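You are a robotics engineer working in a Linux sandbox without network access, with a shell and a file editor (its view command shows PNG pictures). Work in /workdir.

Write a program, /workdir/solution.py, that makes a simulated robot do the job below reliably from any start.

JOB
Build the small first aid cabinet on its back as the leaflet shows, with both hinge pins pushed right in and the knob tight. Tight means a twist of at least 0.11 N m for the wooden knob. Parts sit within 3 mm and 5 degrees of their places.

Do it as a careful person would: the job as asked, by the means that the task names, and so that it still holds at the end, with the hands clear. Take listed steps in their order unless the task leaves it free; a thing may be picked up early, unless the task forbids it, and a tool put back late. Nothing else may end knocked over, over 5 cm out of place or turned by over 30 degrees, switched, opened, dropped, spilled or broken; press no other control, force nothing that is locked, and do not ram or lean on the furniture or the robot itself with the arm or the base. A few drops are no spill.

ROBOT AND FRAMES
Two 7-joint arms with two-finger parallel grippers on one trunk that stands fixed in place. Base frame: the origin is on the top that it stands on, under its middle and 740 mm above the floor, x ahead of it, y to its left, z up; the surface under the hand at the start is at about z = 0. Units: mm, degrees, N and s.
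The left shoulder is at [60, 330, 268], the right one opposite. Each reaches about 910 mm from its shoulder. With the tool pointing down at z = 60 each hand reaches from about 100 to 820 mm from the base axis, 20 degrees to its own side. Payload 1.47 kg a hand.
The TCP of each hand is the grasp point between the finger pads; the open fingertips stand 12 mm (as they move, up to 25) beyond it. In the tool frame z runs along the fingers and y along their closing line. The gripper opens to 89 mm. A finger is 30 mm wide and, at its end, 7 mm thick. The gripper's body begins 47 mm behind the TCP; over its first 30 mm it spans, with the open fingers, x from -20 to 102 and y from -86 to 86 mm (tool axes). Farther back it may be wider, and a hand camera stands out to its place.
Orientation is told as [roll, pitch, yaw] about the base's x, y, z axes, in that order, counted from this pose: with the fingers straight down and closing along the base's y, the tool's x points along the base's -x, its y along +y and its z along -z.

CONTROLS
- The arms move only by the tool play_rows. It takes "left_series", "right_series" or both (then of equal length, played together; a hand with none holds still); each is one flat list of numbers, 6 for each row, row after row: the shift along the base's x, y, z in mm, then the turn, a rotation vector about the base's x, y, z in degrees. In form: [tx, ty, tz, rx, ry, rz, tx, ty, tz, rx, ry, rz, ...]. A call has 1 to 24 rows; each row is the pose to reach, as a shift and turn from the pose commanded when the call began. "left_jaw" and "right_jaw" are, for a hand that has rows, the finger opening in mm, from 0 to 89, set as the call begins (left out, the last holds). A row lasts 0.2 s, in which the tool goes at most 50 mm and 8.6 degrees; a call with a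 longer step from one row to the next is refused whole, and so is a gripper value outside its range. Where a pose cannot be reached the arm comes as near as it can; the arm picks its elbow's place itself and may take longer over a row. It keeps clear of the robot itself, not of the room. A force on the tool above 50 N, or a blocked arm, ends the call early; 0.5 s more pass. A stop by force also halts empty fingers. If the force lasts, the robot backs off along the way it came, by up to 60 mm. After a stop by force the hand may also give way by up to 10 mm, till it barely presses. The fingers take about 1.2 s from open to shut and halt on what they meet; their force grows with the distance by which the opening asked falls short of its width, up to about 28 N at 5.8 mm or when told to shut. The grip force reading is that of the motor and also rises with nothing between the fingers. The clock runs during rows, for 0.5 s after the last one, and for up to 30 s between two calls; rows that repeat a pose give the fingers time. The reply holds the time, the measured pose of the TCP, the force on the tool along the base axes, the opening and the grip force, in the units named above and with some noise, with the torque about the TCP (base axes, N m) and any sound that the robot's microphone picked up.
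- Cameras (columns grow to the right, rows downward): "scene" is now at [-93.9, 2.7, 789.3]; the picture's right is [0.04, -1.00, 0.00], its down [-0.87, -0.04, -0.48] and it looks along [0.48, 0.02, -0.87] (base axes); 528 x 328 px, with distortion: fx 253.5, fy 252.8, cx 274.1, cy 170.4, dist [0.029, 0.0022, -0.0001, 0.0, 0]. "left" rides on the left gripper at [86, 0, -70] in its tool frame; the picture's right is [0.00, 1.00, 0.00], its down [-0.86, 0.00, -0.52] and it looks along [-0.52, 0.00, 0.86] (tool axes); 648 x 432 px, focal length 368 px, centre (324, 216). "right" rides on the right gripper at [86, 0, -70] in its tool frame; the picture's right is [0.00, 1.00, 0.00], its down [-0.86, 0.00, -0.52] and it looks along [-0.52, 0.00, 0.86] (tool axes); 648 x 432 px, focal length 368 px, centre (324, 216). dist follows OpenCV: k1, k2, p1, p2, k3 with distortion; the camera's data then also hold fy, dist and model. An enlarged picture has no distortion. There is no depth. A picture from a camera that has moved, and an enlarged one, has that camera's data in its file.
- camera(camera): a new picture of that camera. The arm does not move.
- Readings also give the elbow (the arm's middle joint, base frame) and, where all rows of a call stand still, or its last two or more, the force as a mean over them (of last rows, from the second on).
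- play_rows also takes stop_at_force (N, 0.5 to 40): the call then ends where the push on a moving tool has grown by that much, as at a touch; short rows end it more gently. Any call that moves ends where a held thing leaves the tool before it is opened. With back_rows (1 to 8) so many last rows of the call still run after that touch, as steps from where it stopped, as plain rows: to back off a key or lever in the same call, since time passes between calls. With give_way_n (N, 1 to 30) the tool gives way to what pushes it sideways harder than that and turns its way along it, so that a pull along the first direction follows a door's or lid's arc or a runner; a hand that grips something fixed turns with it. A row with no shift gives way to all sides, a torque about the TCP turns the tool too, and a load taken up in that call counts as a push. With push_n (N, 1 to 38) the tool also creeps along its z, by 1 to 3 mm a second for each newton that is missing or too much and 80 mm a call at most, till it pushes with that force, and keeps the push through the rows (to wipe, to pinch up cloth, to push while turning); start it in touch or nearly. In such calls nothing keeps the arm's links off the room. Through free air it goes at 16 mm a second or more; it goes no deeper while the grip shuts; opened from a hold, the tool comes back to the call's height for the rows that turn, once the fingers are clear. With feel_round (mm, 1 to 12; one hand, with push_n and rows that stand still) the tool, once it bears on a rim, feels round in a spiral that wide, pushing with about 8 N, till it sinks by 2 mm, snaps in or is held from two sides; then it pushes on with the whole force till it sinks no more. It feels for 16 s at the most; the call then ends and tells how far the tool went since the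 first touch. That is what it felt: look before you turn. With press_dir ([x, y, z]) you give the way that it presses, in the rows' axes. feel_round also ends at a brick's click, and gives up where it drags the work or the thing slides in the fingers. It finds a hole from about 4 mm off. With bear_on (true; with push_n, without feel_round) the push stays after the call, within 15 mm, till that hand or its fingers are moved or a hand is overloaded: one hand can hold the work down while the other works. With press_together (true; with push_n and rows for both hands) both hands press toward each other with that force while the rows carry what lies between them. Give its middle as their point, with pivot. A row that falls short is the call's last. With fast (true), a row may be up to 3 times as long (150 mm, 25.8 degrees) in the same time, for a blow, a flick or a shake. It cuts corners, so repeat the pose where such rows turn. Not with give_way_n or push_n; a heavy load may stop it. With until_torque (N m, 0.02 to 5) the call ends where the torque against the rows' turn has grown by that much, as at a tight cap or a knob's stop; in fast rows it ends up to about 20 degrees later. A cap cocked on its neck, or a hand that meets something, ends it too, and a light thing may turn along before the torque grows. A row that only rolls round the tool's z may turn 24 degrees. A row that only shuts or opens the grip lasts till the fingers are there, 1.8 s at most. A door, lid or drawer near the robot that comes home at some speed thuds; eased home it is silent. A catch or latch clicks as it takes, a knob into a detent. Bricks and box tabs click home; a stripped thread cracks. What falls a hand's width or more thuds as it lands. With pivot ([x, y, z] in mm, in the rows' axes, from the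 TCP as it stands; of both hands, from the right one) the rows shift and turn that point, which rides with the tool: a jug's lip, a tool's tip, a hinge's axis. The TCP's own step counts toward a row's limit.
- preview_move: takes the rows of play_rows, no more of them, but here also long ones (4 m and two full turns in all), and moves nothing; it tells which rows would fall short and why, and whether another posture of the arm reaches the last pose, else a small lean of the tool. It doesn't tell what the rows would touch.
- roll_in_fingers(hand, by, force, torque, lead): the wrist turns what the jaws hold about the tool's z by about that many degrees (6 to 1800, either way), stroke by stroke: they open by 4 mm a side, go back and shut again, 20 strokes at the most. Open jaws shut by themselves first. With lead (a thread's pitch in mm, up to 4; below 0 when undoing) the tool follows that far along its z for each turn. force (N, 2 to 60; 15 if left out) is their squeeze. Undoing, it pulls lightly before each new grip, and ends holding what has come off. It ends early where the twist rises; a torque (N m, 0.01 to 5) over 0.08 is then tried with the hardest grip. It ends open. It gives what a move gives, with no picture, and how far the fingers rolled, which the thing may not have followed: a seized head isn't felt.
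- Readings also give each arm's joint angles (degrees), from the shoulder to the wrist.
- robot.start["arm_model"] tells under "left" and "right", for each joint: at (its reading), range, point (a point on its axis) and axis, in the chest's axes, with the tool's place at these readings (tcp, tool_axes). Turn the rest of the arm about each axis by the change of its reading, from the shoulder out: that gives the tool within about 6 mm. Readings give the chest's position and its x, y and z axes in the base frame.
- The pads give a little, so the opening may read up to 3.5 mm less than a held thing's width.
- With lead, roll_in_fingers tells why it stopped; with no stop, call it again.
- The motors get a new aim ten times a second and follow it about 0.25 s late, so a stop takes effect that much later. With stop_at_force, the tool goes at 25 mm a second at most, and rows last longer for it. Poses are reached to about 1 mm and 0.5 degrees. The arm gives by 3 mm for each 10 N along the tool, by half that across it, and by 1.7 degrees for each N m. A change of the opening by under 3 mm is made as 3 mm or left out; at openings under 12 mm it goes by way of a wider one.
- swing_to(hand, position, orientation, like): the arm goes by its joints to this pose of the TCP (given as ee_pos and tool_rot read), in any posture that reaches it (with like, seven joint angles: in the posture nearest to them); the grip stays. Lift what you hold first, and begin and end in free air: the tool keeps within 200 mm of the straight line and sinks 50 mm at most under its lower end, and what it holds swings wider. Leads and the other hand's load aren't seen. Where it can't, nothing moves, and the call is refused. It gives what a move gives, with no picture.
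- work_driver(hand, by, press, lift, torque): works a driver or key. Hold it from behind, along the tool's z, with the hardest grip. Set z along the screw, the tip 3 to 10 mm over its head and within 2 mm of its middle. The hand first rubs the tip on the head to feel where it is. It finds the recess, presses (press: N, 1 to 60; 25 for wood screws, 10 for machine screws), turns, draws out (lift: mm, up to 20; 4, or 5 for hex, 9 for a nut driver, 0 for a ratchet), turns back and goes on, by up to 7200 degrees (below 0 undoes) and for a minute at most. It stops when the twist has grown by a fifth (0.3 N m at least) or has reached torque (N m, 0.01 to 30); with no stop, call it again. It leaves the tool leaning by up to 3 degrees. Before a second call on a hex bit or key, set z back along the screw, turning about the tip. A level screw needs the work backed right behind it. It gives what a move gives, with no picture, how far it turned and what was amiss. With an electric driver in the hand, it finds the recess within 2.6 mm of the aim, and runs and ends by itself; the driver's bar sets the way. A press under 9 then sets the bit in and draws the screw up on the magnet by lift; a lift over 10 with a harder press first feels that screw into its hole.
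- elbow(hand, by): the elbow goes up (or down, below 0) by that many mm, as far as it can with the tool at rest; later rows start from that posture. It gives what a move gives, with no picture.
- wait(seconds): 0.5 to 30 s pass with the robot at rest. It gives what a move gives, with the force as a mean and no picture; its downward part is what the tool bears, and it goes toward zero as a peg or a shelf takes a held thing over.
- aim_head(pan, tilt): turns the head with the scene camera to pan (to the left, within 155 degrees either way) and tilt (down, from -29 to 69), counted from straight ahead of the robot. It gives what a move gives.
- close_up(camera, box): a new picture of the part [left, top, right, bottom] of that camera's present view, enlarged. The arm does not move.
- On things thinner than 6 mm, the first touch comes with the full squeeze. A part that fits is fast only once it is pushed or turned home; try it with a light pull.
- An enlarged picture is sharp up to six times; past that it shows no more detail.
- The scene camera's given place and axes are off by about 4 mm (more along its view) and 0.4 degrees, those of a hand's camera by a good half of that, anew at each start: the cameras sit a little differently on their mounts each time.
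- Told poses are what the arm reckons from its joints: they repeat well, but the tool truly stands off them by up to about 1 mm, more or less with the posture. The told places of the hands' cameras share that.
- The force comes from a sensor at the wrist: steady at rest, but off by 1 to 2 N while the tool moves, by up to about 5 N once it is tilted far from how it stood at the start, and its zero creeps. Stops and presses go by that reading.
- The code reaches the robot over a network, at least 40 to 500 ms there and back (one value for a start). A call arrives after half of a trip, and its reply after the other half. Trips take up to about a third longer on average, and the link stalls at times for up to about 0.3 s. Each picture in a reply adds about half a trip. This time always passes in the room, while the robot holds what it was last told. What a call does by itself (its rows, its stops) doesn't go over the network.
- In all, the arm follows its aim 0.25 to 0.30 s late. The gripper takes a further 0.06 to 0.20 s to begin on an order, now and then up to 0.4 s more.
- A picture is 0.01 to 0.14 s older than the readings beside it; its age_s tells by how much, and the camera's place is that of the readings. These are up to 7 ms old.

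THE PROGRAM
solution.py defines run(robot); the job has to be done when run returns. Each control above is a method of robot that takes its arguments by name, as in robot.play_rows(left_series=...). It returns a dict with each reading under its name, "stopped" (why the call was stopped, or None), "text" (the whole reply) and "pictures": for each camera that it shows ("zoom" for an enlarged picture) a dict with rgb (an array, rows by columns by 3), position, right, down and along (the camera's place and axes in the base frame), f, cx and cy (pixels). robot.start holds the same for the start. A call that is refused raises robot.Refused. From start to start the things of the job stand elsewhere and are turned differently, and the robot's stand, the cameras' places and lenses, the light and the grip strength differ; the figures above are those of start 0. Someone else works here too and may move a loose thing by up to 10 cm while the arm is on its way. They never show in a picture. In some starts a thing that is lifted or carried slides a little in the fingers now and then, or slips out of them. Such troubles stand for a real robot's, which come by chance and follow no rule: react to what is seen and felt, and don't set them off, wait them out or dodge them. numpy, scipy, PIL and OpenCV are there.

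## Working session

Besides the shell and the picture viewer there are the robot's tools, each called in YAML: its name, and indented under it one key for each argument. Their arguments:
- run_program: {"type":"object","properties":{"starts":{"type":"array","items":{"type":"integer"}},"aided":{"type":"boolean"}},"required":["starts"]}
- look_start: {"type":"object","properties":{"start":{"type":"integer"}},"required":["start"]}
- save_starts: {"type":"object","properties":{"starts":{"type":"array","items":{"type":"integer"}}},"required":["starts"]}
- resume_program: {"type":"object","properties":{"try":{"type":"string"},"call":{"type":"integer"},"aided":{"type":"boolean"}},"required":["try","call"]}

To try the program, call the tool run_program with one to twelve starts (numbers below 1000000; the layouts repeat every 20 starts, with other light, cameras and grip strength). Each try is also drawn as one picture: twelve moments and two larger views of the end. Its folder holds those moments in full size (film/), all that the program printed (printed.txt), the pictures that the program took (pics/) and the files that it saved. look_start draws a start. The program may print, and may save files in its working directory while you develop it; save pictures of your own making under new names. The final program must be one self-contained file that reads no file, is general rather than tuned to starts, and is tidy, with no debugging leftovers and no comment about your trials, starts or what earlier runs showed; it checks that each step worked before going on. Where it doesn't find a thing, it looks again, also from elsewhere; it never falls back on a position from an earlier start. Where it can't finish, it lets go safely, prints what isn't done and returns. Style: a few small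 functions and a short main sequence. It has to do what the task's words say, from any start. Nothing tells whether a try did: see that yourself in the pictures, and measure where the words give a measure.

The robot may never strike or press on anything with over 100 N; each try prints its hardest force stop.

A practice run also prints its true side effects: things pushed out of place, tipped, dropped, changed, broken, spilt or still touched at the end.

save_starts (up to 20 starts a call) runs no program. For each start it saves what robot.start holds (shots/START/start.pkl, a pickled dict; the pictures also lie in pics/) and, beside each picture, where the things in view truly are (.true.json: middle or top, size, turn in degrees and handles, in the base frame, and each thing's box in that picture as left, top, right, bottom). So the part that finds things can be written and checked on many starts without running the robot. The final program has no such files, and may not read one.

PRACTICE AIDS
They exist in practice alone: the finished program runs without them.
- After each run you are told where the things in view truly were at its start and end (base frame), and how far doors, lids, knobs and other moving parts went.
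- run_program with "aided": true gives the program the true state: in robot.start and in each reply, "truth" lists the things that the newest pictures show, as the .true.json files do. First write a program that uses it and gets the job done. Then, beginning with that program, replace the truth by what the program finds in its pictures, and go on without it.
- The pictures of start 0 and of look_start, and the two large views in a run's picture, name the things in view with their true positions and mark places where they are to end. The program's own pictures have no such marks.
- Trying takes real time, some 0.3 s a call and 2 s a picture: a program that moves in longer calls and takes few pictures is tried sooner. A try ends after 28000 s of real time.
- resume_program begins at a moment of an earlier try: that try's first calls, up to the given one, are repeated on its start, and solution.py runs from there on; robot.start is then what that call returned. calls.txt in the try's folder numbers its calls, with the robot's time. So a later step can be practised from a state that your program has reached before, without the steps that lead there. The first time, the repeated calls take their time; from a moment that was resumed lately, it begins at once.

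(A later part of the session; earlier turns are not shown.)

```bash
cd /workdir/dev; cat p0_head.py p1_shapes.py p2_vision.py
```

```text
"""Builds the first aid cabinet of the leaflet, lying on its back.

Every part is found by fitting its outline to pictures of the hand cameras. A pose is a 4 x 4
matrix in mm. A part's origin is the middle of its top face, with x along its length and z up.
"""
import itertools
from dataclasses import dataclass

import cv2
import numpy as np
from scipy.spatial.transform import Rotation


class Trouble(Exception):
    """A step did not work."""


# ---------------------------------------------------------------- poses

def pose(x=0.0, y=0.0, z=0.0, yaw=0.0, pitch=0.0, roll=0.0):
    T = np.eye(4)
    T[:3, :3] = Rotation.from_euler("xyz", [roll, pitch, yaw], degrees=True).as_matrix()
    T[:3, 3] = x, y, z
    return T


def nudge(step):
    """The pose for a shift and a rotation vector in degrees."""
    T = pose(*step[:3])
    T[:3, :3] = Rotation.from_rotvec(step[3:], degrees=True).as_matrix()
    return T


def as_step(T):
    return np.r_[T[:3, 3], Rotation.from_matrix(T[:3, :3]).as_rotvec(degrees=True)]


def inv(T):
    return np.linalg.inv(T)


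def apply(T, points):
    return np.asarray(points, float) @ T[:3, :3].T + T[:3, 3]


def yaw_of(T):
    return np.degrees(np.arctan2(T[1, 0], T[0, 0]))


def wrap(angle):
    return (angle + 180) % 360 - 180


def level(T):
    return pose(*T[:3, 3], yaw_of(T))


def distance(T, point):
    """How far a pose is from a point, seen from above."""
    return np.linalg.norm(T[:2, 3] - point[:2])


def unit(v):
    return v / np.maximum(np.linalg.norm(v, axis=-1, keepdims=True), 1e-9)


# ---------------------------------------------------------------- shapes of the parts

# Weights of red, green and blue under which a material is brighter than what is around it.
PALE, RED, GREEN = (0.5, 0.5, 0), (1.5, -1.5, 0), (-0.5, 1, 0)
BRASS, STEEL, SHINY = (0, 1, -1.5), (-0.7, 0, 1), (1, 0, -0.4)


def edge(a, b, out, tint, gap=4.0):
    """Rows of [point, tangent, outward direction, tint] along a straight edge."""
    a, b = np.array(a, float), np.array(b, float)
    count = max(2, round(np.linalg.norm(b - a) / gap))
    points = a + (b - a) * ((np.arange(count) + 1) / (count + 1))[:, None]
    return np.c_[points, np.tile(np.r_[unit(b - a), out, tint], (count, 1))]


def outline(corners, z=0.0, tint=PALE, gap=4.0):
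    """The rim of a level face, anticlockwise round the material."""
    corners = np.c_[corners, np.full(len(corners), z)]
    return np.vstack([edge(a, b, np.cross(unit(b - a), (0, 0, 1)), tint, gap)
                      for a, b in zip(corners, np.roll(corners, -1, 0))])


def rectangle(length, width, x=0.0, y=0.0):
    return [(x + i * length / 2, y + j * width / 2) for i, j in ((-1, -1), (1, -1), (1, 1), (-1, 1))]


def block(length, width, top, foot, x=0.0, y=0.0):
    return [(x - length / 2, y - width / 2, foot), (x + length / 2, y + width / 2, top)]


class Shape:
    """What shows of a part (fixed edges, and contours that depend on the eye) and what it hides."""

    def __init__(self, edges, blocks, contours=()):
        self.edges = np.vstack([np.zeros((0, 12)), *edges])
        self.blocks, self.contours = np.array(blocks, float), contours

    def seen_from(self, eye):
        return np.vstack([self.edges, *(contour(eye) for contour in self.contours)])


def board(length, thick, height, cuts=(), cut_width=13, cut_depth=5, extra=()):
    """A board on edge, with grooves or notches at the given places in its +y face."""
    corners = rectangle(length, thick)
    for x in sorted(cuts, reverse=True):
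        a, b, c, d = rectangle(cut_width, cut_depth, x, (thick - cut_depth) / 2)
        corners[-1:-1] = c, b, a, d
    return Shape([outline(corners, gap=3)], [block(length, thick, 0, -height), *extra])


def turned(profile, tint, frame=np.eye(4)):
    """The contour, for any eye, of a round piece given by (radius, z) from foot to top."""
    profile = np.array(profile, float)
    normals = unit(np.diff(profile, axis=0))[:, ::-1] * (1, -1)
    angles = np.linspace(0, 2 * np.pi, 36, endpoint=False)
    radial = np.c_[np.cos(angles), np.sin(angles), 0 * angles]

    def contour(eye):
        eye = apply(inv(frame), eye)
        facing = [n[0] * (radial @ eye - r) + n[1] * (eye[2] - z) > 0 for (r, z), n in zip(profile, normals)]
        rows = []
        for i, (r, z) in enumerate(profile[1:-1]):
            n = normals[i] + normals[i + 1]
            rim = np.c_[r * radial + (0, 0, z), np.cross((0, 0, 1), radial), n[0] * radial + (0, 0, n[1]), [tint] * 36]
            rows.append(rim[facing[i] != facing[i + 1]])
        for (r, z), (r2, z2), n in zip(profile, profile[1:], normals):
            cosine = (r * n[0] - n[1] * (eye[2] - z)) / (n[0] * np.hypot(*eye[:2]) + 1e-9)
            for turn in (-1, 1) if abs(cosine) < 1 else ():
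                out = pose(yaw=np.degrees(np.arctan2(eye[1], eye[0]) + turn * np.arccos(cosine)))[:3, 0]
                rows.append(edge(r * out + (0, 0, z), r2 * out + (0, 0, z2), out, tint, gap=1.5))
        return carried(frame, np.vstack(rows))
    return contour


def bar(length, width, height, tint):
    """The contour, for any eye above it, of a square bar."""
    rim = outline(rectangle(length, width), tint=tint, gap=3)

    def contour(eye):
        rows = rim.copy()
        rows[np.sum((eye - rim[:, :3]) * rim[:, 6:9], 1) > 0, 2] -= height
        return rows
    return contour


def carried(T, rows):
    return np.c_[apply(T, rows[:, :3]), rows[:, 3:6] @ T[:3, :3].T, rows[:, 6:9] @ T[:3, :3].T, rows[:, 9:]]


END_X, SHELF_X, RAIL_X, SIDE_Y = (-126, 126), (-42, 42), (-100, -16, 68), 83
GROOVES = END_X + SHELF_X
MORTISES = [rectangle(41, 13, x, y)[::-1] for x in (-85, 85) for y in (-SIDE_Y, SIDE_Y)]

PANEL = Shape([outline(c) for c in [rectangle(280, 190), *MORTISES]], [block(280, 190, 0, -12)])
HINGE_SIDE = board(280, 12, 66, GROOVES + RAIL_X, extra=[block(18, 14, 12, -18, x, -13) for x in (-131, 131)])
PLAIN_SIDE = board(280, 12, 66, GROOVES + tuple(-x for x in RAIL_X))
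END_BOARD = board(163, 12, 66)
SHELF = board(163, 12, 58, [0], 10, 4)
DIVIDER = board(79, 9, 50)
RAIL = Shape([], [block(163, 12, 0, -12)], [bar(163, 12, 12, RED)])
CROSS = [apply(pose(yaw=yaw), (x, y, 0))[:2] for yaw in (0, 90, 180, 270) for x, y in ((33, -11), (33, 11), (11, 11))]
DOOR = Shape([outline(rectangle(280, 178)), outline(rectangle(200, 104)[::-1]), outline(CROSS, 12, GREEN),
              *(edge((x + 9 * s, -90, 2), (x + 9 * s, -97, 2), (s, 0, 0), SHINY, 1) for x in (-112.5, 112.5) for s in (-1, 1))],
             [*(block(280, 37, 0, -12, 0, y) for y in (-70.5, 70.5)), *(block(40, 178, 0, -12, x) for x in (-120, 120)),
              block(66, 22, 12, 0), block(22, 66, 12, 0),
              *(block(18, 36, 2, -12, x, -85) for x in (-112.5, 112.5))])
KNOB = Shape([], [block(21, 21, -4, -14)], [turned([(0, -14), (15, -14), (15, -4), (0, 0)], RED),
                                           turned([(0, -30), (9, -30), (9, -14)], RED)])
PIN = Shape([], [block(14, 8, 4, -4, 7.5)], [turned([(0, 0), (5, 0), (6, 1), (6, 14), (5, 15), (0, 15)], BRASS, pose(pitch=90)),
                                            turned([(0, -39), (1.2, -39), (2.5, -35), (2.5, 0)], STEEL, pose(pitch=90))])


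def joined(parts):
    """One shape from (shape, pose) pairs that stand square to each other."""
    edges, blocks = [], []
    for shape, T in parts:
        edges.append(carried(T, shape.edges))
        blocks.extend(np.sort(apply(T, shape.blocks), axis=1))
    return Shape(edges, blocks)


# ---------------------------------------------------------------- seeing

class Picture:
    """A picture with its camera's pose, and the (pose, blocks) of the fingers in front of it."""

    def __init__(self, data, camera, screens=()):
        self.rgb = data["rgb"].astype(np.float32)
        self.f, self.centre = data["f"], np.array([data["cx"], data["cy"]]) - 0.5
        self.camera, self.screens = camera, list(screens)

    def project(self, points):
        p = apply(inv(self.camera), points)
        return self.centre + self.f * p[..., :2] / np.maximum(p[..., 2:], 1)

    def colours(self, uv):
        return cv2.remap(self.rgb, uv.astype(np.float32), None, cv2.INTER_LINEAR, borderMode=cv2.BORDER_REPLICATE)

    def shows(self, points, screens=()):
        """Which of the points are in the picture and behind none of the blocks."""
        uv = self.project(points)
        clear = np.all((uv > 3) & (uv < np.array(self.rgb.shape[1::-1]) - 4), axis=1)
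        for T, blocks in [*self.screens, *screens]:
            eye = apply(inv(T), self.camera[:3, 3])
            rays = apply(inv(T), points) - eye + 1e-9
            ends = (blocks - eye)[:, :, None] / rays
            enter, leave = ends.min(1).max(2), ends.max(1).min(2)
            clear &= ~np.any((enter < leave) & (leave > 0) & (enter < 1 - 1.5 / np.linalg.norm(rays, axis=1)), axis=0)
        return clear


def edges_in_view(pic, shape, T, screens):
    rows = shape.seen_from(apply(inv(T), pic.camera[:3, 3]))
    return rows[pic.shows(apply(T, rows[:, :3]), [(T, shape.blocks), *screens])]


def likeness(shape, T, pic, screens=(), pick=np.min):
    """The share of the lengthwise or of the crosswise edges, as picked, that show where the pose has them."""
    rows = edges_in_view(pic, shape, T, screens)
    if not len(rows):
        return 0.0
    across = rows[:, None, :3] + np.array([-2.1, -1.4, -0.7, 0.7, 1.4, 2.1])[:, None] * rows[:, None, 6:9]
    colours = pic.colours(pic.project(apply(T, across)))
    values = np.einsum("nsc,nc->ns", colours, rows[:, 9:])
    step = (values[:, :3].mean(1) - values[:, 3:].mean(1)) / (colours[:, :3].mean((1, 2)) + 40)
    facing = rows[:, 6:8] ** 2
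    return pick(np.clip(step / 0.15, 0, 1) @ facing / (facing.sum(0) + 0.5))


def match_edges(pic, shape, T, reach, screens):
    """For the shape's edge points in view: the point, the outward normal in the picture,
    the pixels by which the edge truly lies farther out, and its contrast."""
    rows = edges_in_view(pic, shape, T, screens)
    if not len(rows):
        return np.zeros((0, 3)), np.zeros((0, 2)), np.zeros(0), np.zeros(0)
    points = apply(T, rows[:, :3])
    uv = pic.project(points)
    along, out = (pic.project(apply(T, rows[:, :3] + rows[:, k:k + 3])) - uv for k in (3, 6))
    normal = unit(along)[:, ::-1] * (1, -1)
    normal *= np.where(np.sum(normal * out, 1) < 0, -1, 1)[:, None]
    width = np.clip(reach * pic.f / np.linalg.norm(points - pic.camera[:3, 3], axis=1), 2, 30)
    steps = np.arange(-width.max() - 4, width.max() + 4, 0.5)
    lines = uv[:, None] + steps[:, None] * normal[:, None]
    colours = sum(pic.colours(lines + k * along[:, None]) for k in (-0.8, -0.4, 0, 0.4, 0.8)) / 5
    drop, light_drop = (-cv2.GaussianBlur(np.gradient(np.einsum("nsc,nc->ns", c, rows[:, 9:]), axis=1), (0, 1), 1.2)
                        for c in (7 * colours, colours ** 2.4))
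    peak = (drop[:, 1:-1] >= drop[:, :-2]) & (drop[:, 1:-1] > drop[:, 2:]) & (abs(steps[1:-1]) < width[:, None] + 0.5)
    merit = np.where(peak, drop[:, 1:-1], 0) * np.exp(-0.5 * (steps[1:-1] / width[:, None]) ** 2)
    i, k = np.arange(len(rows)), merit.argmax(1) + 1
    contrast = np.where(merit.max(1) > 0, drop[i, k], 0)
    # A blurred edge is centred where the light, not the pixel value, falls fastest.
    k = np.clip(k, 3, len(steps) - 4)
    k += np.argmax([light_drop[i, k + j] for j in range(-2, 3)], axis=0) - 2
    before, top, after = (light_drop[i, k + j] for j in (-1, 0, 1))
    offset = steps[k] + 0.25 * np.clip((after - before) / np.maximum(2 * top - before - after, 1e-6), -1, 1)
    return points, normal, offset, contrast


def edge_slopes(pic, points, normal, frame):
    """How each edge point moves along its normal when the frame that carries it is nudged."""
    p = apply(inv(pic.camera), points)
    grad = np.c_[normal, -np.sum(normal * p[:, :2], 1) / p[:, 2]] * pic.f / p[:, 2:]
    grad = grad @ pic.camera[:3, :3].T @ frame[:3, :3]
    return np.c_[grad, np.radians(np.cross(apply(inv(frame), points), grad))]


def edge_weights(offset, contrast, slack):
    return np.clip((contrast - 5) / 25, 0, 1) / (1 + (offset / slack) ** 2) ** 2


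def fit(shape, guess, pic, spread, screens=(), reach=4.0):
    """The pose near the guess that suits the picture best, and its likeness.
    spread is how far the guess may be off along and about its own axes."""
    T, bleed = guess, 0.0
    prior = np.diag(1 / np.r_[spread, 0.1] ** 2)
    for now in np.geomspace(reach, 0.5, 9):
        points, normal, offset, contrast = match_edges(pic, shape, T, now, screens)
        scale = pic.f / np.linalg.norm(points - pic.camera[:3, 3], axis=1)
        J = np.c_[edge_slopes(pic, points, normal, T), np.ones(len(points))]
        w = edge_weights(offset - bleed, contrast, np.maximum(0.8 * now * scale, 0.8))
        step = np.linalg.solve(prior + J.T @ (J * w[:, None]),
                               J.T @ (w * (offset - bleed)) - prior @ np.r_[as_step(inv(guess) @ T), bleed])
        T, bleed = T @ nudge(step[:6]), bleed + step[6]
    return T, likeness(shape, T, pic, screens)


def search(shape, height, pic, count=8, cell=2.0, span=300):
    """Level poses at a given height where a picture shows outlines like the shape's."""
    eye, along = pic.camera[:3, 3], pic.camera[:3, 2]
    middle = eye + along * (height - eye[2]) / along[2]
    steps = np.arange(-span, span, cell)
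    grid = middle + np.stack([*np.meshgrid(steps, steps), np.zeros((len(steps),) * 2)], -1)
    colours = pic.colours(pic.project(grid))
    shown = pic.shows(grid.reshape(-1, 3)).reshape(grid.shape[:2])
    rows = shape.seen_from(np.array([0, 0, 400.0]))
    rows = rows[abs(rows[:, 2]) < 5]
    facing = unit(rows[:, 6:8]) ** 2
    weights = facing @ facing.sum(0) ** -0.7
    answers = {}
    for tint in set(map(tuple, rows[:, 9:])):
        slope = np.stack([cv2.Scharr(colours @ np.float32(tint), -1, *d) / 16 for d in ((1, 0), (0, 1))], -1)
        size = np.linalg.norm(slope, axis=-1)
        for k in range(24):
            answer = np.clip(-unit(slope) @ pose(yaw=15 * k)[:2, 0], 0, 1) ** 6 * size / (size + 20) * shown
            answers[tint, k] = np.pad(cv2.blur(answer.astype(np.float32), (2, 2)), 100)
    best, best_yaw = np.zeros((2, *shown.shape), np.float32)
    for yaw in np.arange(0, 360, np.clip(np.degrees(1.5 * cell / abs(rows[:, 0]).max()), 1.5, 15)):
        total = np.zeros_like(best)
        for row, weight in zip(carried(pose(yaw=yaw), rows), weights):
            j, i = np.round(row[:2] / cell).astype(int) + 100
            answer = answers[tuple(row[9:]), round(np.degrees(np.arctan2(row[7], row[6])) / 15) % 24]
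            cv2.scaleAdd(answer[i:i + len(steps), j:j + len(steps)], weight, total, total)
        best_yaw[total > best] = yaw
        best = np.maximum(best, total)
    peaks = np.argwhere(best == cv2.dilate(best, np.ones((13, 13))))
    return [pose(*grid[i, j], best_yaw[i, j]) for i, j in sorted(peaks, key=lambda p: -best[p[0], p[1]])[:count]]


def fit_mount(shape, guess, pics):
    """The error in the camera's pose that makes its pictures of one level shape agree, and that shape's pose."""
    T, error, told = guess, np.eye(4), [pic.camera for pic in pics]
    prior = np.diag(1 / np.array([20, 20, 0.5, 0.1, 0.1, 5, 3, 3, 3, 0.3, 0.3, 0.3]) ** 2)
    for reach in np.geomspace(8, 1, 10):
        H, g = prior.copy(), -prior @ np.r_[as_step(inv(guess) @ T), as_step(error)]
        for pic in pics:
            points, normal, offset, contrast = match_edges(pic, shape, T, reach, [])
            J = np.c_[edge_slopes(pic, points, normal, T), -edge_slopes(pic, points, normal, pic.camera)]
            w = 0.1 * edge_weights(offset, contrast, reach)
            H += J.T @ (J * w[:, None])
            g += J.T @ (w * offset)
        step = np.linalg.solve(H, g)
        T, error = T @ nudge(step[:6]), error @ nudge(step[6:])
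        for pic, camera in zip(pics, told):
            pic.camera = camera @ error
    return error, T
```

```bash
cd /workdir/dev; cat p3_hands.py p4_job.py
```

```text
# ---------------------------------------------------------------- hands

TRAVEL_HEIGHT = 190


def camera_pose(data):
    T = pose(*data["position"])
    T[:3, :3] = Rotation.from_matrix(np.c_[data["right"], data["down"], data["along"]]).as_matrix()
    return T


def finger_reach(opening):
    """How far the fingertips stand beyond the grasp point."""
    return np.interp(opening, [12, 30, 45, 60, 70, 89], [25.2, 25, 23.8, 21, 18.5, 12])


class Hand:
    """One arm. Its pose has z up along the fingers, y along their closing line, and the camera towards -x."""

    def __init__(self, robot, name):
        self.robot, self.name, self.side = robot, name, 1 if name == "left" else -1
        self.shoulder = np.array([60, 330 * self.side])
        self.reading = robot.start
        self.mount = inv(self.now()) @ camera_pose(robot.start["pictures"][name])
        self.skew = np.eye(4)  # how the camera is off its told pose
        self.part = self.held = self.taken_at = None  # what it holds, how, and from where

    def read(self, key):
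        return np.array(self.reading[f"{self.name}_{key}"])

    def now(self):
        return pose(*self.read("ee_pos"), *self.read("tool_rot")[::-1])

    def gap(self, goal):
        """The largest of the mm and degrees by which the hand is off a pose."""
        return np.abs(as_step(inv(goal) @ self.now())).max()

    def outward(self, T):
        """The direction from the shoulder to a pose."""
        return np.degrees(np.arctan2(*(T[:2, 3] - self.shoulder)[::-1]))

    def twist(self, T):
        """How far the wrist is from the middle of its range at a pose."""
        return wrap(yaw_of(T) - self.outward(T) - 180)

    def between(self, start, goal, share):
        """A pose on the straight way to a goal, with the wrist turning within its range."""
        first, last = (self.outward(T) + 180 + self.twist(T) for T in (start, goal))
        lean = pose(yaw=-first) @ start
        tilt = as_step(pose(yaw=-last) @ goal @ inv(lean))[3:]
        T = pose(yaw=first + share * (last - first)) @ nudge(np.r_[0, 0, 0, share * tilt]) @ lean
        T[:3, 3] = start[:3, 3] + share * (goal - start)[:3, 3]
        return T

    def line(self, start, goal, stride, turn=7.0):
        half = as_step(inv(start) @ self.between(start, goal, 0.5))
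        count = int(2 * max(np.linalg.norm(half[:3]) / stride, np.linalg.norm(half[3:]) / turn)) + 1
        return [self.between(start, goal, (i + 1) / count) for i in range(count)]

    def route(self, goal):
        """The corners of a way up, over everything on the table, and down to a goal."""
        return [pose(z=max(TRAVEL_HEIGHT - T[2, 3], 0)) @ T for T in (self.now(), goal)] + [goal]

    def series(self, poses):
        now = self.now()
        rows = [np.r_[(T - now)[:3, 3], as_step(T @ inv(now))[3:]] for T in poses]
        return {f"{self.name}_series": np.round(rows, 2).ravel().tolist()}

    def reaches(self, goal, *further):
        corners = [self.now(), *self.route(goal), *further]
        path = [T for a, b in zip(corners, corners[1:]) for T in self.line(a, b, 200, 60)]
        try:
            return "short" not in self.robot.preview_move(**self.series(path))["text"]
        except self.robot.Refused:
            return False

    def play(self, poses, **options):
        """Goes through the poses, a row each; tells whether that was stopped."""
        self.reading = self.robot.play_rows(**self.series(poses), **options)
        if self.part and self.read("grip_width") < self.part.width - 4:
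            name, self.part = self.part.name, None
            raise Trouble(f"the {name} slipped out of the fingers")
        return bool(self.reading["stopped"])

    def move(self, goal, stride=40.0, settle=2):
        """A straight move through free air."""
        path = self.line(self.now(), goal, stride) + [goal] * settle
        for i in range(0, len(path), 22):
            poses = path[i:i + 22]
            if self.play(poses) or self.gap(poses[-1]) > 8:
                raise Trouble(f"the {self.name} hand does not get through")

    def push(self, shift, force, stride=5.0):
        """A slow shift that ends where it meets that force; tells whether it did."""
        goal = pose(*shift) @ self.now()
        stride = max(stride, np.linalg.norm(shift) / 21)
        return self.play(self.line(self.now(), goal, stride) + [goal], stop_at_force=force)

    def hover(self, goal):
        """Comes to rest exactly at a pose close by. The arm makes no tiny steps, hence the detour."""
        detour = pose(z=4) @ goal @ pose(yaw=1.5)
        for _ in range(4):
            self.play(self.line(self.now(), detour, 40) + [goal, goal], stop_at_force=5)
            if self.gap(goal) < 0.25:
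                break

    def travel(self, goal):
        for T in self.route(goal):
            if T is goal or self.gap(T) > 2:
                self.move(T, settle=2 * (T is goal))

    def park(self):
        aside = pose(330, 440 * self.side, 300, 90 * self.side)
        if self.gap(aside) > 5:
            self.travel(aside)

    def grip(self, opening):
        self.play([self.now()], **{f"{self.name}_jaw": float(opening)})
        return float(self.read("grip_width"))

    def let_go(self):
        part, self.part = self.part, None
        self.grip(part.width + 8)
        self.move(pose(z=60) @ self.now(), stride=20)

    def look(self):
        half = self.read("grip_width") / 2
        fingers = [block(34, 18, 47, -finger_reach(2 * half) - 2, 0, s * (half + 8)) for s in (-1, 1)]
        links = [block(36, 28, 47, 8, 0, s * (half + 13)) for s in (-1, 1)]
        data = self.robot.camera(camera=self.name)["pictures"][self.name]
        return Picture(data, camera_pose(data) @ self.skew, [(self.now(), np.array(fingers + links))])

    def viewpoint(self, target, away, yaw, tilt=10.0):
        """The pose from which the camera looks at a point, tilt degrees forward of straight down."""
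        T = pose(yaw=yaw * self.side, pitch=31 - tilt)
        T[:3, 3] = target - apply(T @ self.mount, (0, 0, away))
        return T


# ---------------------------------------------------------------- finding things

@dataclass
class Part:
    name: str
    shape: Shape
    area: tuple            # where the search begins, at the height of the waiting part's origin
    sure: float            # the likeness that counts as found
    width: float           # between the fingers
    grasp: tuple           # the grasp point's x and z from the origin, along the hand's axes
    depth: float           # how far it goes into its place
    alike: tuple = (0,)    # turns that leave it the same


LOOSE = 4, 4, 0.3, 0.1, 0.05, 2
LOOKOUTS = [(0, 0, 90), (0, 0, 180), (0, -110, 90), (0, 110, 90), (110, 0, 180), (-80, 0, 135),
            (80, -160, 135), (80, 160, 135), (0, -220, 180), (0, 220, 180)]


def sightings(hand, shape, area, sure, skip=0):
    """Yields the poses at which the shape shows, from one lookout after the other."""
    points = shape.seen_from(np.array([0, 0, 400.0]))[:, :3]
    away = min(280 + np.ptp(points[:, 0]), 420)
    for x, y, yaw in np.roll(LOOKOUTS, -skip, axis=0):
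        view = hand.viewpoint(np.add(area, (x, y, 0)), away, yaw)
        if hand.reaches(view):
            hand.travel(view)
            pic = hand.look()
            fits = [max((fit(shape, guess @ pose(yaw=turn), pic, LOOSE) for turn in (0, 180)), key=lambda f: f[1])
                    for guess in search(shape, area[2], pic)]
            yield [level(T) for T, like in sorted(fits, key=lambda f: -f[1])
                   if like > sure and pic.shows(apply(T, points)).mean() > 0.8]


def find(hand, cabinet, part, count, skip):
    """The pose of a loose part; of several, the one farthest from the cabinet."""
    hand.grip(89)
    found = []
    for poses in sightings(hand, part.shape, part.area, part.sure, skip):
        for T in poses:
            if not cabinet.covers(T[:3, 3] * (1, 1, 0)) and all(distance(T, other[:3, 3]) > 10 for other in found):
                found.append(T)
        if len(found) >= count:
            break
    if not found:
        raise Trouble(f"no {part.name} is to be seen")
    return max(found[:count], key=lambda T: abs(apply(inv(cabinet.pose), T[:3, 3])[1]))


class Cabinet:
    """What is built so far, and the pose of its back panel."""

    def __init__(self):
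        self.parts, self.pose = [(PANEL, np.eye(4))], pose(350, 0, 12, -90)

    def covers(self, points, margin=4):
        """Whether any of the points is in or under something that is built."""
        low, high = joined(self.parts).blocks.swapaxes(0, 1)
        p = apply(inv(self.pose), points).reshape(-1, 1, 3)
        return np.any(np.all(p < high + margin, -1) & np.all((p > low - margin)[..., :2], -1))

    def locate(self, hand):
        top = max(place[2, 3] for _, place in self.parts)
        shape = joined([(shape, pose(z=-top) @ place) for shape, place in self.parts])
        for poses in sightings(hand, shape, self.pose[:3, 3] + (0, 0, top), 0.5):
            if poses:
                turn = 180 * (abs(wrap(yaw_of(poses[0]) - yaw_of(self.pose))) > 90)
                self.pose = poses[0] @ pose(z=-top, yaw=turn)
                return
        raise Trouble("the cabinet is not to be seen")

    def refit(self, hand, pic):
        """Brings the pose up to date from a close picture; tells whether that shows the cabinet."""
        load = [(hand.now() @ hand.held, hand.part.shape.blocks)] if hand.part else []
        T, like = fit(joined(self.parts), self.pose, pic, (3, 3, 0.2, 0.05, 0.05, 1), load)
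        if like > 0.5:
            self.pose = pose(*T[:2, 3], self.pose[2, 3], yaw_of(T))
        return like > 0.5


def calibrate(hand, cabinet):
    """Learns how the camera sits on the hand from pictures of the bare back panel."""
    cabinet.locate(hand)
    pics = []
    for x, y, away, yaw, tilt in [(-60, 0, 340, 45, 5), (70, 30, 300, 45, 25), (0, 60, 280, 130, 15),
                                  (-70, 0, 300, 180, 25), (70, -20, 330, 180, 10), (0, -50, 300, 240, 20)]:
        hand.move(hand.viewpoint(apply(cabinet.pose, (x * hand.side, y, 0)), away, yaw, tilt))
        pics.append(hand.look())
    error, T = fit_mount(PANEL, cabinet.pose, pics)
    if min(likeness(PANEL, T, pic) for pic in pics) < 0.6:
        raise Trouble("the pictures of the back panel disagree")
    hand.skew, cabinet.pose = hand.skew @ error, level(T)


# ---------------------------------------------------------------- taking things

def hand_points():
    """Points on the outside of a hand that is ready to grip a rail."""
    heights = np.r_[-25:35:4, 35:43, 60]
    widths = np.interp(heights, [-25, -18, 12, 16, 35, 42, 60], [18, 25, 25, 30, 46, 63, 56])
    flanks = [(x, s * y, z) for x in (-18, 0, 18) for s in (-1, 1) for y, z in zip(widths, heights)]
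    return flanks + list(itertools.product(range(-102, 0, 10), range(-40, 41, 10), [45]))


def grasp_at(part, turn):
    return pose(yaw=turn) @ pose(part.grasp[0], 0, part.grasp[1])


def board_grasp(hand, cabinet, part, T, place):
    """The way round to take and to place a part that turns the wrist least."""
    ways = [(grasp_at(part, turn), place @ pose(yaw=same)) for turn in (0, 180) for same in part.alike]
    return min(ways, key=lambda way: max(abs(hand.twist(U @ way[0])) for U in (T, cabinet.pose @ way[1])))


def take(hand, part, T, grasp, lean=np.eye(4)):
    """Goes down on a part after a last look, and grips it. lean is how the part tips as the fingers square it."""
    hand.travel(pose(z=65) @ T @ lean @ grasp @ pose(-20))
    hand.grip(part.width + 10)
    T, like = fit(part.shape, T, hand.look(), LOOSE)
    if like < 0.5:
        raise Trouble(f"the {part.name} is not where it was seen")
    T = level(T) @ lean
    hand.hover(pose(z=55) @ T @ grasp)
    hand.push((0, 0, -55), 6)
    if hand.gap(T @ grasp) > 2.5:
        raise Trouble(f"the fingers met something beside the {part.name}")
    if abs(hand.grip(0) - part.width) > 2:
        hand.grip(part.width + 10)
        raise Trouble(f"the fingers missed the {part.name}")
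    held = inv(hand.now()) @ T
    hand.held = pose(held[0, 3], 0, held[2, 3], 180 * round(yaw_of(held) / 180), -np.degrees(np.arcsin(held[2, 0])))
    hand.part, hand.taken_at = part, hand.now()
    hand.move(pose(z=35) @ hand.now(), stride=10, settle=0)


def put_back(hand):
    """Sets what the hand holds down where it came from, and rises."""
    if hand.part:
        hand.push((0, 0, 70), 15)
        hand.travel(pose(z=45) @ hand.taken_at)
        hand.hover(pose(z=40) @ hand.taken_at)
        hand.push((0, 0, -41), 5)
        hand.let_go()


# ---------------------------------------------------------------- putting things in

PECKS = 0.7 * np.array([(0, 0), (0, 1), (0, -1), (1, 0), (-1, 0), (1, 1), (-1, -1), (1, -1), (-1, 1),
                        (0, 2), (0, -2), (2, 0), (-2, 0), (1, 2), (-1, -2), (1, -2), (-1, 2)])


def line_up(hand, cabinet, approach, back=0):
    """Carries the load near a pose in the cabinet's frame, and looks at both from there."""
    for _ in range(2):
        hand.travel(cabinet.pose @ approach @ inv(hand.held) @ pose(-back))
        hand.grip(0)
        pic = hand.look()
        if cabinet.refit(hand, pic):
            return pic
        cabinet.locate(hand)
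    raise Trouble("the cabinet does not show from close by")


def offset(hand, target):
    """Where the load is, along the axes of its target."""
    return (inv(target) @ hand.now() @ hand.held)[:3, 3]


def insert(hand, cabinet, place):
    """Lets the load straight down into its place, feeling for the way in, and presses it home."""
    part = hand.part
    beside = len(cabinet.parts) < 3  # a side would hide its own mortises
    line_up(hand, cabinet, place @ (pose(0, 30, 110) if beside else pose(z=part.depth + 30)), back=70 * beside)
    target = cabinet.pose @ place
    # A touch beside the way in tells how low the load hangs, even if it has slid in the fingers.
    (hand.travel if beside else hand.move)(target @ pose(0, 4, part.depth + 18) @ inv(hand.held))
    if not hand.push((0, 0, -22), 2, stride=1.5):
        raise Trouble(f"the {part.name} meets nothing")
    hand.held = pose(z=part.depth - offset(hand, target)[2]) @ hand.held
    for x, y in PECKS:
        hand.hover(target @ pose(x, y, part.depth + 2) @ inv(hand.held))
        hand.push((0, 0, -7), 2, stride=1.5)
        if offset(hand, target)[2] < part.depth - 3.5:
            break
    else:
        raise Trouble(f"the {part.name} does not go in")
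    for _ in range(3):
        hand.push((0, 0, -offset(hand, target)[2] - 4), 8)
        if offset(hand, target)[2] < 1.5:
            return
    raise Trouble(f"the {part.name} sticks")


def check(hand, cabinet, part, place):
    """Lets go, and looks whether the part sits in its place."""
    hand.let_go()
    hand.grip(60)
    pic = hand.look()
    cabinet.parts.append((part.shape, place))
    cabinet.refit(hand, pic)
    screens = [(cabinet.pose, joined(cabinet.parts).blocks)]
    T, _ = fit(part.shape, cabinet.pose @ place, pic, (1.5, 1.5, 1, 0.05, 0.3, 0.5), screens, reach=2)
    like = likeness(part.shape, T, pic, screens, np.max)


def fit_board(hands, cabinet, part, place, T):
    hand = hands[0]
    grasp, place = board_grasp(hand, cabinet, part, T, place)
    take(hand, part, T, grasp)
    insert(hand, cabinet, place)
    check(hand, cabinet, part, place)


def rail_grasps(hands, part, T):
    """Yields hand, grasp and lean for a rail: upright first, then tipped over one of its lower edges."""
    for angle in (0, 6, -6, 10, -10, 14, -14, 18, -18, 21, -21):
        rim = pose(0, -6 * np.sign(angle), -12)
        lean = rim @ pose(roll=angle) @ inv(rim)
        for hand in hands:
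            grasps = [pose(z=12 * np.sin(np.radians(abs(angle)))) @ grasp_at(part, turn) for turn in (0, 180)]
            for grasp in sorted(grasps, key=lambda grasp: abs(hand.twist(T @ grasp))):
                yield hand, grasp, lean


def fit_rail(hands, cabinet, part, place, T):
    """Takes the rail with whichever hand gets at it, leaning away from the cabinet if need be."""
    for hand, grasp, lean in rail_grasps(hands, part, T):
        if not cabinet.covers(apply(T @ lean @ grasp, hand_points())):
            hands[hand is hands[0]].park()
            if hand.reaches(T @ lean @ grasp):
                take(hand, part, T, grasp, lean)
                place = min((place, place @ pose(yaw=180)), key=lambda P: abs(hand.twist(cabinet.pose @ P @ grasp)))
                insert(hand, cabinet, place)
                return check(hand, cabinet, part, place)
    raise Trouble("the rail lies where no hand can grip it")


def fit_door(hands, cabinet, part, place, T):
    """Brings the knuckles in between the side's with the door ajar, then lays it flat."""
    hand = hands[0]
    take(hand, part, T, board_grasp(hand, cabinet, part, T, place)[0])

    def hinged(angle, x, lift):
        return cabinet.pose @ pose(x, -97, 72) @ pose(roll=angle) @ pose(0, 97, 6 + lift) @ inv(hand.held)

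    pic = line_up(hand, cabinet, pose(z=50) @ place)
    fit(DOOR, hand.now() @ hand.held, pic, (1, 0.3, 4, 0.1, 1, 0.1))
    down = -hinged(14, 0, 0)[:3, 2]
    hand.move(hinged(14, 0, 24))
    for x in (0, 0, 0.7, -0.7, 1.4, -1.4):
        hand.hover(hinged(14, x, 16))
        free = hand.read("ft_torque")
        stopped = hand.push(9 * down, 2.5, stride=1.2)
        if not stopped and np.linalg.norm(hand.read("ft_torque") - free) < 0.1:
            break
    else:
        raise Trouble("the door's knuckles do not pass the side's")
    hand.push(6 * down, 3, stride=2.2)
    hand.play([hinged(angle, x, 1) for angle in (12, 10, 8, 6, 4, 2, 0, 0)])
    hand.push((0, 0, -4), 4, stride=1.2)
    if offset(hand, cabinet.pose @ place)[2] > 2:
        raise Trouble("the door does not lie flat")
    check(hand, cabinet, part, place)


def fit_pin(hands, cabinet, part, place, T):
    """Pushes a pin through the knuckles in short strokes, watching that the cabinet stays put."""
    hand = hands[0]
    roll = np.clip((215 - distance(T, hand.shoulder)) / 6, 0, 12) * np.sign(wrap(yaw_of(T) - hand.outward(T)))
    take(hand, part, T, grasp_at(part, 0), pose(roll=roll))
    pic = line_up(hand, cabinet, place @ pose(48))
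    fit(PIN, hand.now() @ hand.held, pic, (1, 0.3, 4, 0.1, 3, 0.3))
    for y, z in 2 * PECKS[:9]:
        out, axis = 42, (cabinet.pose @ place)[:3, 0]
        hand.hover(cabinet.pose @ place @ pose(out, y, z) @ inv(hand.held))
        for _ in range(10):
            stopped = hand.push(-axis * min(15, out + 3), 5, stride=2.2)
            cabinet.refit(hand, hand.look())
            before, out = out, offset(hand, cabinet.pose @ place)[0]
            if out < 1 and (stopped or out < -1):
                return check(hand, cabinet, part, place)
            if out > before - 1:
                break
        hand.push(axis * (43 - out), 15)
    raise Trouble("the pin does not go in")


def fit_knob(hands, cabinet, part, place, T):
    """Sets the knob on the door's stud and turns it till it is tight."""
    hand = hands[0]
    take(hand, part, pose(*T[:3, 3], 90), grasp_at(part, 0))
    place = place @ pose(yaw=100)
    insert(hand, cabinet, pose(z=6) @ place)
    hand.part = None
    for _ in range(6):
        hand.reading = hand.robot.roll_in_fingers(hand=hand.name, by=1800, force=15, torque=0.16, lead=1.0)
        if hand.reading["stopped"]:
            break
        hand.move(cabinet.pose @ place @ pose(z=offset(hand, cabinet.pose @ place)[2]) @ inv(hand.held))
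    hand.part = part
    check(hand, cabinet, part, place)


# ---------------------------------------------------------------- the job

STAND = 330, 290
HINGE_PART = Part("hinge side", HINGE_SIDE, (*STAND, 79), 0.88, 12, (0, -16), 11)
PLAIN_PART = Part("plain side", PLAIN_SIDE, (*STAND, 79), 0.88, 12, (0, -16), 11)
END_PART = Part("end board", END_BOARD, (*STAND, 79), 0.8, 12, (0, -16), 66, (0, 180))
SHELF_PART = Part("shelf", SHELF, (*STAND, 71), 0.8, 12, (0, -14), 66)
DIVIDER_PART = Part("divider", DIVIDER, (320, -470, 55), 0.68, 9, (0, -10), 58, (0, 180))
RAIL_PART = Part("rail", RAIL, (190, -20, 12), 0.8, 12, (0, 14.5), 12, (0, 180))
DOOR_PART = Part("door", DOOR, (360, -280, 30), 0.75, 66, (0, 19), 12)
PIN_PART = Part("hinge pin", PIN, (240, -450, 13), 0.68, 12, (18, 20), 39)
KNOB_PART = Part("knob", KNOB, (480, -420, 30), 0.78, 30, (0, 9), 6)

# In the leaflet's order: the hand that looks for the part, how it goes in, the part, and its place.
STEPS = [("left", fit_board, HINGE_PART, pose(0, -SIDE_Y, 66)),
         ("left", fit_board, PLAIN_PART, pose(0, SIDE_Y, 66, 180)),
         *(("left", fit_board, END_PART, pose(x, 0, 66, 90)) for x in END_X[::-1]),
         *(("left", fit_board, SHELF_PART, pose(x, 0, 58, 90 * np.sign(x))) for x in SHELF_X),
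         ("right", fit_board, DIVIDER_PART, pose(0, 0, 50)),
         *(("right", fit_rail, RAIL_PART, pose(x, 0, 66, 90)) for x in RAIL_X),
         ("right", fit_door, DOOR_PART, pose(0, 0, 78)),
         ("right", fit_pin, PIN_PART, pose(140, -97, 72)),
         ("right", fit_pin, PIN_PART, pose(-140, -97, 72, 180)),
         ("right", fit_knob, KNOB_PART, pose(0, 70.5, 108))]


def persist(hands, action, attempts=8):
    """Tries an action again, with empty hands, as long as it meets trouble."""
    for attempt in range(attempts):
        try:
            for hand in hands:
                put_back(hand)
            hands[1].park()
            return action(attempt)
        except (Trouble, hands[0].robot.Refused) as trouble:
            last = trouble
    raise Trouble(last)


def run(robot):
    left, right = Hand(robot, "left"), Hand(robot, "right")
    pairs = {"left": (left, right), "right": (right, left)}
    cabinet, to_do = Cabinet(), list(STEPS)
    try:
        for hands in ((right, left), (left, right)):
            persist(hands, lambda attempt: calibrate(hands[0], cabinet))
        while to_do:
            name, put_in, part, place = to_do[0]
            hands, count = pairs[name], sum(step[2] is part for step in to_do)
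            persist(hands, lambda skip: put_in(hands, cabinet, part, place, find(hands[0], cabinet, part, count, skip)))
            del to_do[0]
    except Trouble as trouble:
        print(f"Stopped: {trouble}. Not done: {', '.join(step[2].name for step in to_do)}.")
    try:
        persist((right, left), lambda attempt: right.park())
    except Trouble as trouble:
        print(f"The hands are not put aside: {trouble}.")
```

```bash
cd /workdir/dev; cat devtools.py; cat lg; cat rv.py; cat mk.sh
```

```text
# ---- dev only
import pickle as _pk, functools as _ft, time as _time
np.set_printoptions(precision=2,suppress=True,linewidth=200)
PICS=[]; FITS=[]; _LOG=open('log.txt','w'); _T=[0]
def log(*a): print(f'{_T[0]:7.1f}',*a,file=_LOG); _LOG.flush()
def say(*a): log(*a); print(f'{_T[0]:.0f}',*a)
def xyy(T): return np.r_[T[:3,3],Rotation.from_matrix(T[:3,:3]).as_euler('xyz',degrees=True)]
def from_xyy(v): return pose(*v[:3],v[5],v[4],v[3])
def _name(shape): return next((k for k,v in globals().items() if v is shape),'joined')
_look=Hand.look
def _lk(self,*a,**k):
    rb=self.robot; got={}
    class R:
        def camera(s,**k): got.update(rb.camera(**k)); return got
    self.robot=R()
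    try: p=_look(self,*a,**k)
    finally: self.robot=rb
    t=got.get('truth'); t=t['things'] if isinstance(t,dict) else t
    PICS.append(dict(jpg=cv2.imencode('.png',p.rgb.astype(np.uint8))[1] if 0 else None,f=p.f,cx=p.centre[0]+.5,cy=p.centre[1]+.5,camera=p.camera.copy(),screens=p.screens,hand=self.name,tool=self.now(),t=self.reading['t'],truth=t,
        held=self.held if self.part else None,part=self.part and self.part.name))
    p.n=len(PICS)-1; log('PIC',p.n,self.name,xyy(self.now()))
    if self.part and t:
        H=self.now()@self.held; b=self.part.shape.blocks; lo,hi=b[:,0].min(0),b[:,1].max(0)
        c=[x for x in t if self.part.name.split()[-1] in x['name']]
        if c:
            x=min(c,key=lambda x:np.linalg.norm(x['centre']-H[:3,3]))
            log('  INHAND',self.part.name,p.n,apply(inv(H),x['centre']).round(1),'tilt',x['tilt'])
    return p
Hand.look=_lk
_fit=fit
def fit(shape,guess,pic,spread,screens=(),reach=4.0):
    T,like=_fit(shape,guess,pic,spread,screens,reach)
    import sys; who=sys._getframe(1).f_code.co_name
    if who[0]!='<':
        log('  FIT',who,_name(shape),'pic',pic.n,'moved',as_step(inv(guess)@T),f'like {like:.2f}','->',xyy(T))
        FITS.append(dict(who=who,shape=_name(shape),n=pic.n,guess=guess,T=T,like=like,spread=spread,screens=screens,reach=reach,built=len(_CAB[0].parts)))
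    elif like>.55: log('     cand',_name(shape),pic.n,f'{like:.2f}',xyy(T)[[0,1,5]])
    return T,like
_play=Hand.play
def _pl(self,poses,**o):
    jaw=None
    try: return _play(self,poses,**o)
    finally:
        _T[0]=self.reading['t']; _N[0]+=0
        extra=[l for l in self.reading['text'].split('\n') if l and not l.startswith(('left_','right_','chest','head ','t:','stopped','truth')) and 'joints allow' not in l]
        log(f"{self.name[0]} n={len(poses)}",'' if jaw is None else f'jaw={jaw}',o or '','goal',xyy(poses[-1]),'err',as_step(inv(poses[-1])@self.now()),'F',self.read('contact_force'),'M',self.read('ft_torque'),'w',self.read('grip_width'),'q7',self.read('joint angles')[6],(self.reading['stopped'] or '')[:150],*[e[:200] for e in extra])
Hand.play=_pl; _N=[0]; _CAB=[]
_ci=Cabinet.__init__
def _cin(self): _ci(self); _CAB.append(self)
Cabinet.__init__=_cin
def _tinit(self,*a): Exception.__init__(self,*a); say('TROUBLE',*a)
Trouble.__init__=_tinit
_reaches=Hand.reaches
def _rc(self,goal,*f):
    r=_reaches(self,goal,*f)
    if not r: log('  no reach',self.name,xyy(goal))
    return r
Hand.reaches=_rc
def _traced(f):
    @_ft.wraps(f)
    def g(*a,**k):
        log('>>',f.__name__,*[x.name for x in a if isinstance(x,(Part,Hand))]); return f(*a,**k)
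    return g
for _n in 'find calibrate take insert check'.split(): globals()[_n]=_traced(globals()[_n])
_lik=likeness
def likeness(shape,T,pic,screens=(),pick=np.min):
    r=_lik(shape,T,pic,screens,pick)
    if pick is np.max: log('  LIKE',_name(shape),pic.n,f'{r:.2f}')
    return r
_fm=fit_mount
def fit_mount(*a):
    e,T=_fm(*a); log('MOUNT',as_step(e),xyy(T)); return e,T
_offset=offset
def offset(hand,target):
    r=_offset(hand,target); import sys; log('  offset',hand.part and hand.part.name,r,sys._getframe(1).f_lineno); return r
_run=run
def run(robot):
    _roll=robot.roll_in_fingers
    class Proxy:
        def __getattr__(s,k): return getattr(robot,k)
        def roll_in_fingers(s,**k):
            r=_roll(**k); _T[0]=r['t']; log('ROLL',{a:b for a,b in r.items() if not a.startswith(('left','text','truth','chest','head','pictures'))}); return r
    try: _run(Proxy())
    finally: _pk.dump(dict(pics=PICS,fits=FITS,parts=[(_name(s),p) for s,p in _CAB[0].parts]),open('dump.pkl','wb')); print('end',_T[0],len(PICS),'pics')
#!/bin/bash
# lg run start t0 t1 [pattern]
awk -v a=$3 -v b=$4 '$1>=a && $1<=b' /workdir/runs/$(printf %03d $1)_start$2/log.txt | sed 's/  */ /g; s/\[ /[/g; s/ \]/]/g; s/stopped in row \([0-9]*\) ([a-z]* hand): the force on the tool changed/STOP\1/; s/{.stop_at_force.: \([0-9.]*\)}/touch=\1/' | grep -E "${5:-.}" | cut -c1-${W:-210}
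from off import *
def loadr(run,start=None):
    r=glob.glob(f'{HERE}/../runs/{run:03d}_start{"*" if start is None else start}')[0]; D=pickle.load(open(r+'/dump.pkl','rb'))
    files=sorted((f for f in glob.glob(r+'/pics/*.png') if not os.path.basename(f).startswith('000_')),key=lambda f:int(os.path.basename(f).split('_')[0]))
    files=files[len(files)-len(D['pics']):]
    class L:
        def __getitem__(s,i):
            d=dict(D['pics'][i]); d['rgb']=np.array(Image.open(files[i]).convert('RGB'))
            p=Picture(d,d['camera'],d['screens']); p.__dict__.update({k:d[k] for k in ('tool','hand','t','truth','held','part')}); p.n=i; return p
        def __len__(s): return len(files)
    return L(),D
def shape_of(D,f):
    return joined([(globals()[s],p) for s,p in D['parts'][:f['built']]]) if f['shape']=='joined' else globals()[f['shape']]
def show(run,start,ns,cols=3,k=1.5,out='a'):
    P,D=loadr(run,start); ims=[]
    for n in ns:
        p=P[n]; im=Image.fromarray(p.rgb.astype(np.uint8)).resize((int(648*k),int(432*k)),Image.BICUBIC)
        for f in D['fits']:
            if f['n']==n: im=overlay(p,shape_of(D,f),f['T'],f['screens'],k=k,im=im)
        ImageDraw.Draw(im).text((5,5),str(n),fill='yellow'); ims.append(im)
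    mont(ims,cols,out)
if __name__=='__main__':
    ns=[int(x) for x in sys.argv[3].split(',')]
    show(int(sys.argv[1]),sys.argv[2],ns,2 if len(ns)<5 else 3,1.4 if len(ns)<5 else 1)
#!/bin/bash
# mk.sh [extra files]: builds solution.py
cd /workdir/dev; cat p[0-9]_*.py "$@" > ../solution.py; python3 -m py_compile ../solution.py && rm -rf ../__pycache__
```

```bash
cd /workdir/dev; for s in 0 19 3 9; do echo "=== $s"; cat ../runs/024_start$s/printed.txt | head -40; done; ls ../runs/024_start0
```

```text
=== 0
337 TROUBLE the plain side does not go in
394 TROUBLE the left hand does not get through
549 TROUBLE the plain side does not go in
1014 TROUBLE the divider is not where it was seen
1024 TROUBLE the divider is not where it was seen
1039 TROUBLE the divider is not where it was seen
1054 TROUBLE the divider is not where it was seen
1066 TROUBLE the divider is not where it was seen
1078 TROUBLE the divider is not where it was seen
1091 TROUBLE the divider is not where it was seen
1109 TROUBLE the divider is not where it was seen
1109 TROUBLE the divider is not where it was seen
Stopped: the divider is not where it was seen. Not done: divider, rail, rail, rail, door, hinge pin, hinge pin, knob.
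end 1115.4 64 pics
=== 19
315 TROUBLE the plain side does not go in
512 TROUBLE the plain side does not go in
566 TROUBLE the plain side slipped out of the fingers
637 TROUBLE no plain side is to be seen
704 TROUBLE no plain side is to be seen
774 TROUBLE no plain side is to be seen
844 TROUBLE no plain side is to be seen
915 TROUBLE no plain side is to be seen
915 TROUBLE no plain side is to be seen
Stopped: no plain side is to be seen. Not done: plain side, end board, end board, shelf, shelf, divider, rail, rail, rail, door, hinge pin, hinge pin, knob.
end 921.1 76 pics
=== 3
225 TROUBLE the hinge side does not go in
774 TROUBLE the divider is not where it was seen
788 TROUBLE the divider is not where it was seen
805 TROUBLE the divider is not where it was seen
827 TROUBLE the divider is not where it was seen
840 TROUBLE the divider is not where it was seen
856 TROUBLE the divider is not where it was seen
870 TROUBLE the divider is not where it was seen
892 TROUBLE the divider is not where it was seen
892 TROUBLE the divider is not where it was seen
Stopped: the divider is not where it was seen. Not done: divider, rail, rail, rail, door, hinge pin, hinge pin, knob.
end 898.8 59 pics
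=== 9
849 TROUBLE the rail sticks
1058 TROUBLE the cabinet does not show from close by
1128 TROUBLE the cabinet does not show from close by
1208 TROUBLE the cabinet does not show from close by
1275 TROUBLE the cabinet does not show from close by
1344 TROUBLE the cabinet does not show from close by
1413 TROUBLE the cabinet does not show from close by
1484 TROUBLE the cabinet does not show from close by
1552 TROUBLE the cabinet does not show from close by
1552 TROUBLE the cabinet does not show from close by
Stopped: the cabinet does not show from close by. Not done: door, hinge pin, hinge pin, knob.
end 1581.0 106 pics
calls.txt
dump.pkl
film
film.png
log.txt
pics
printed.txt
solution.py
```

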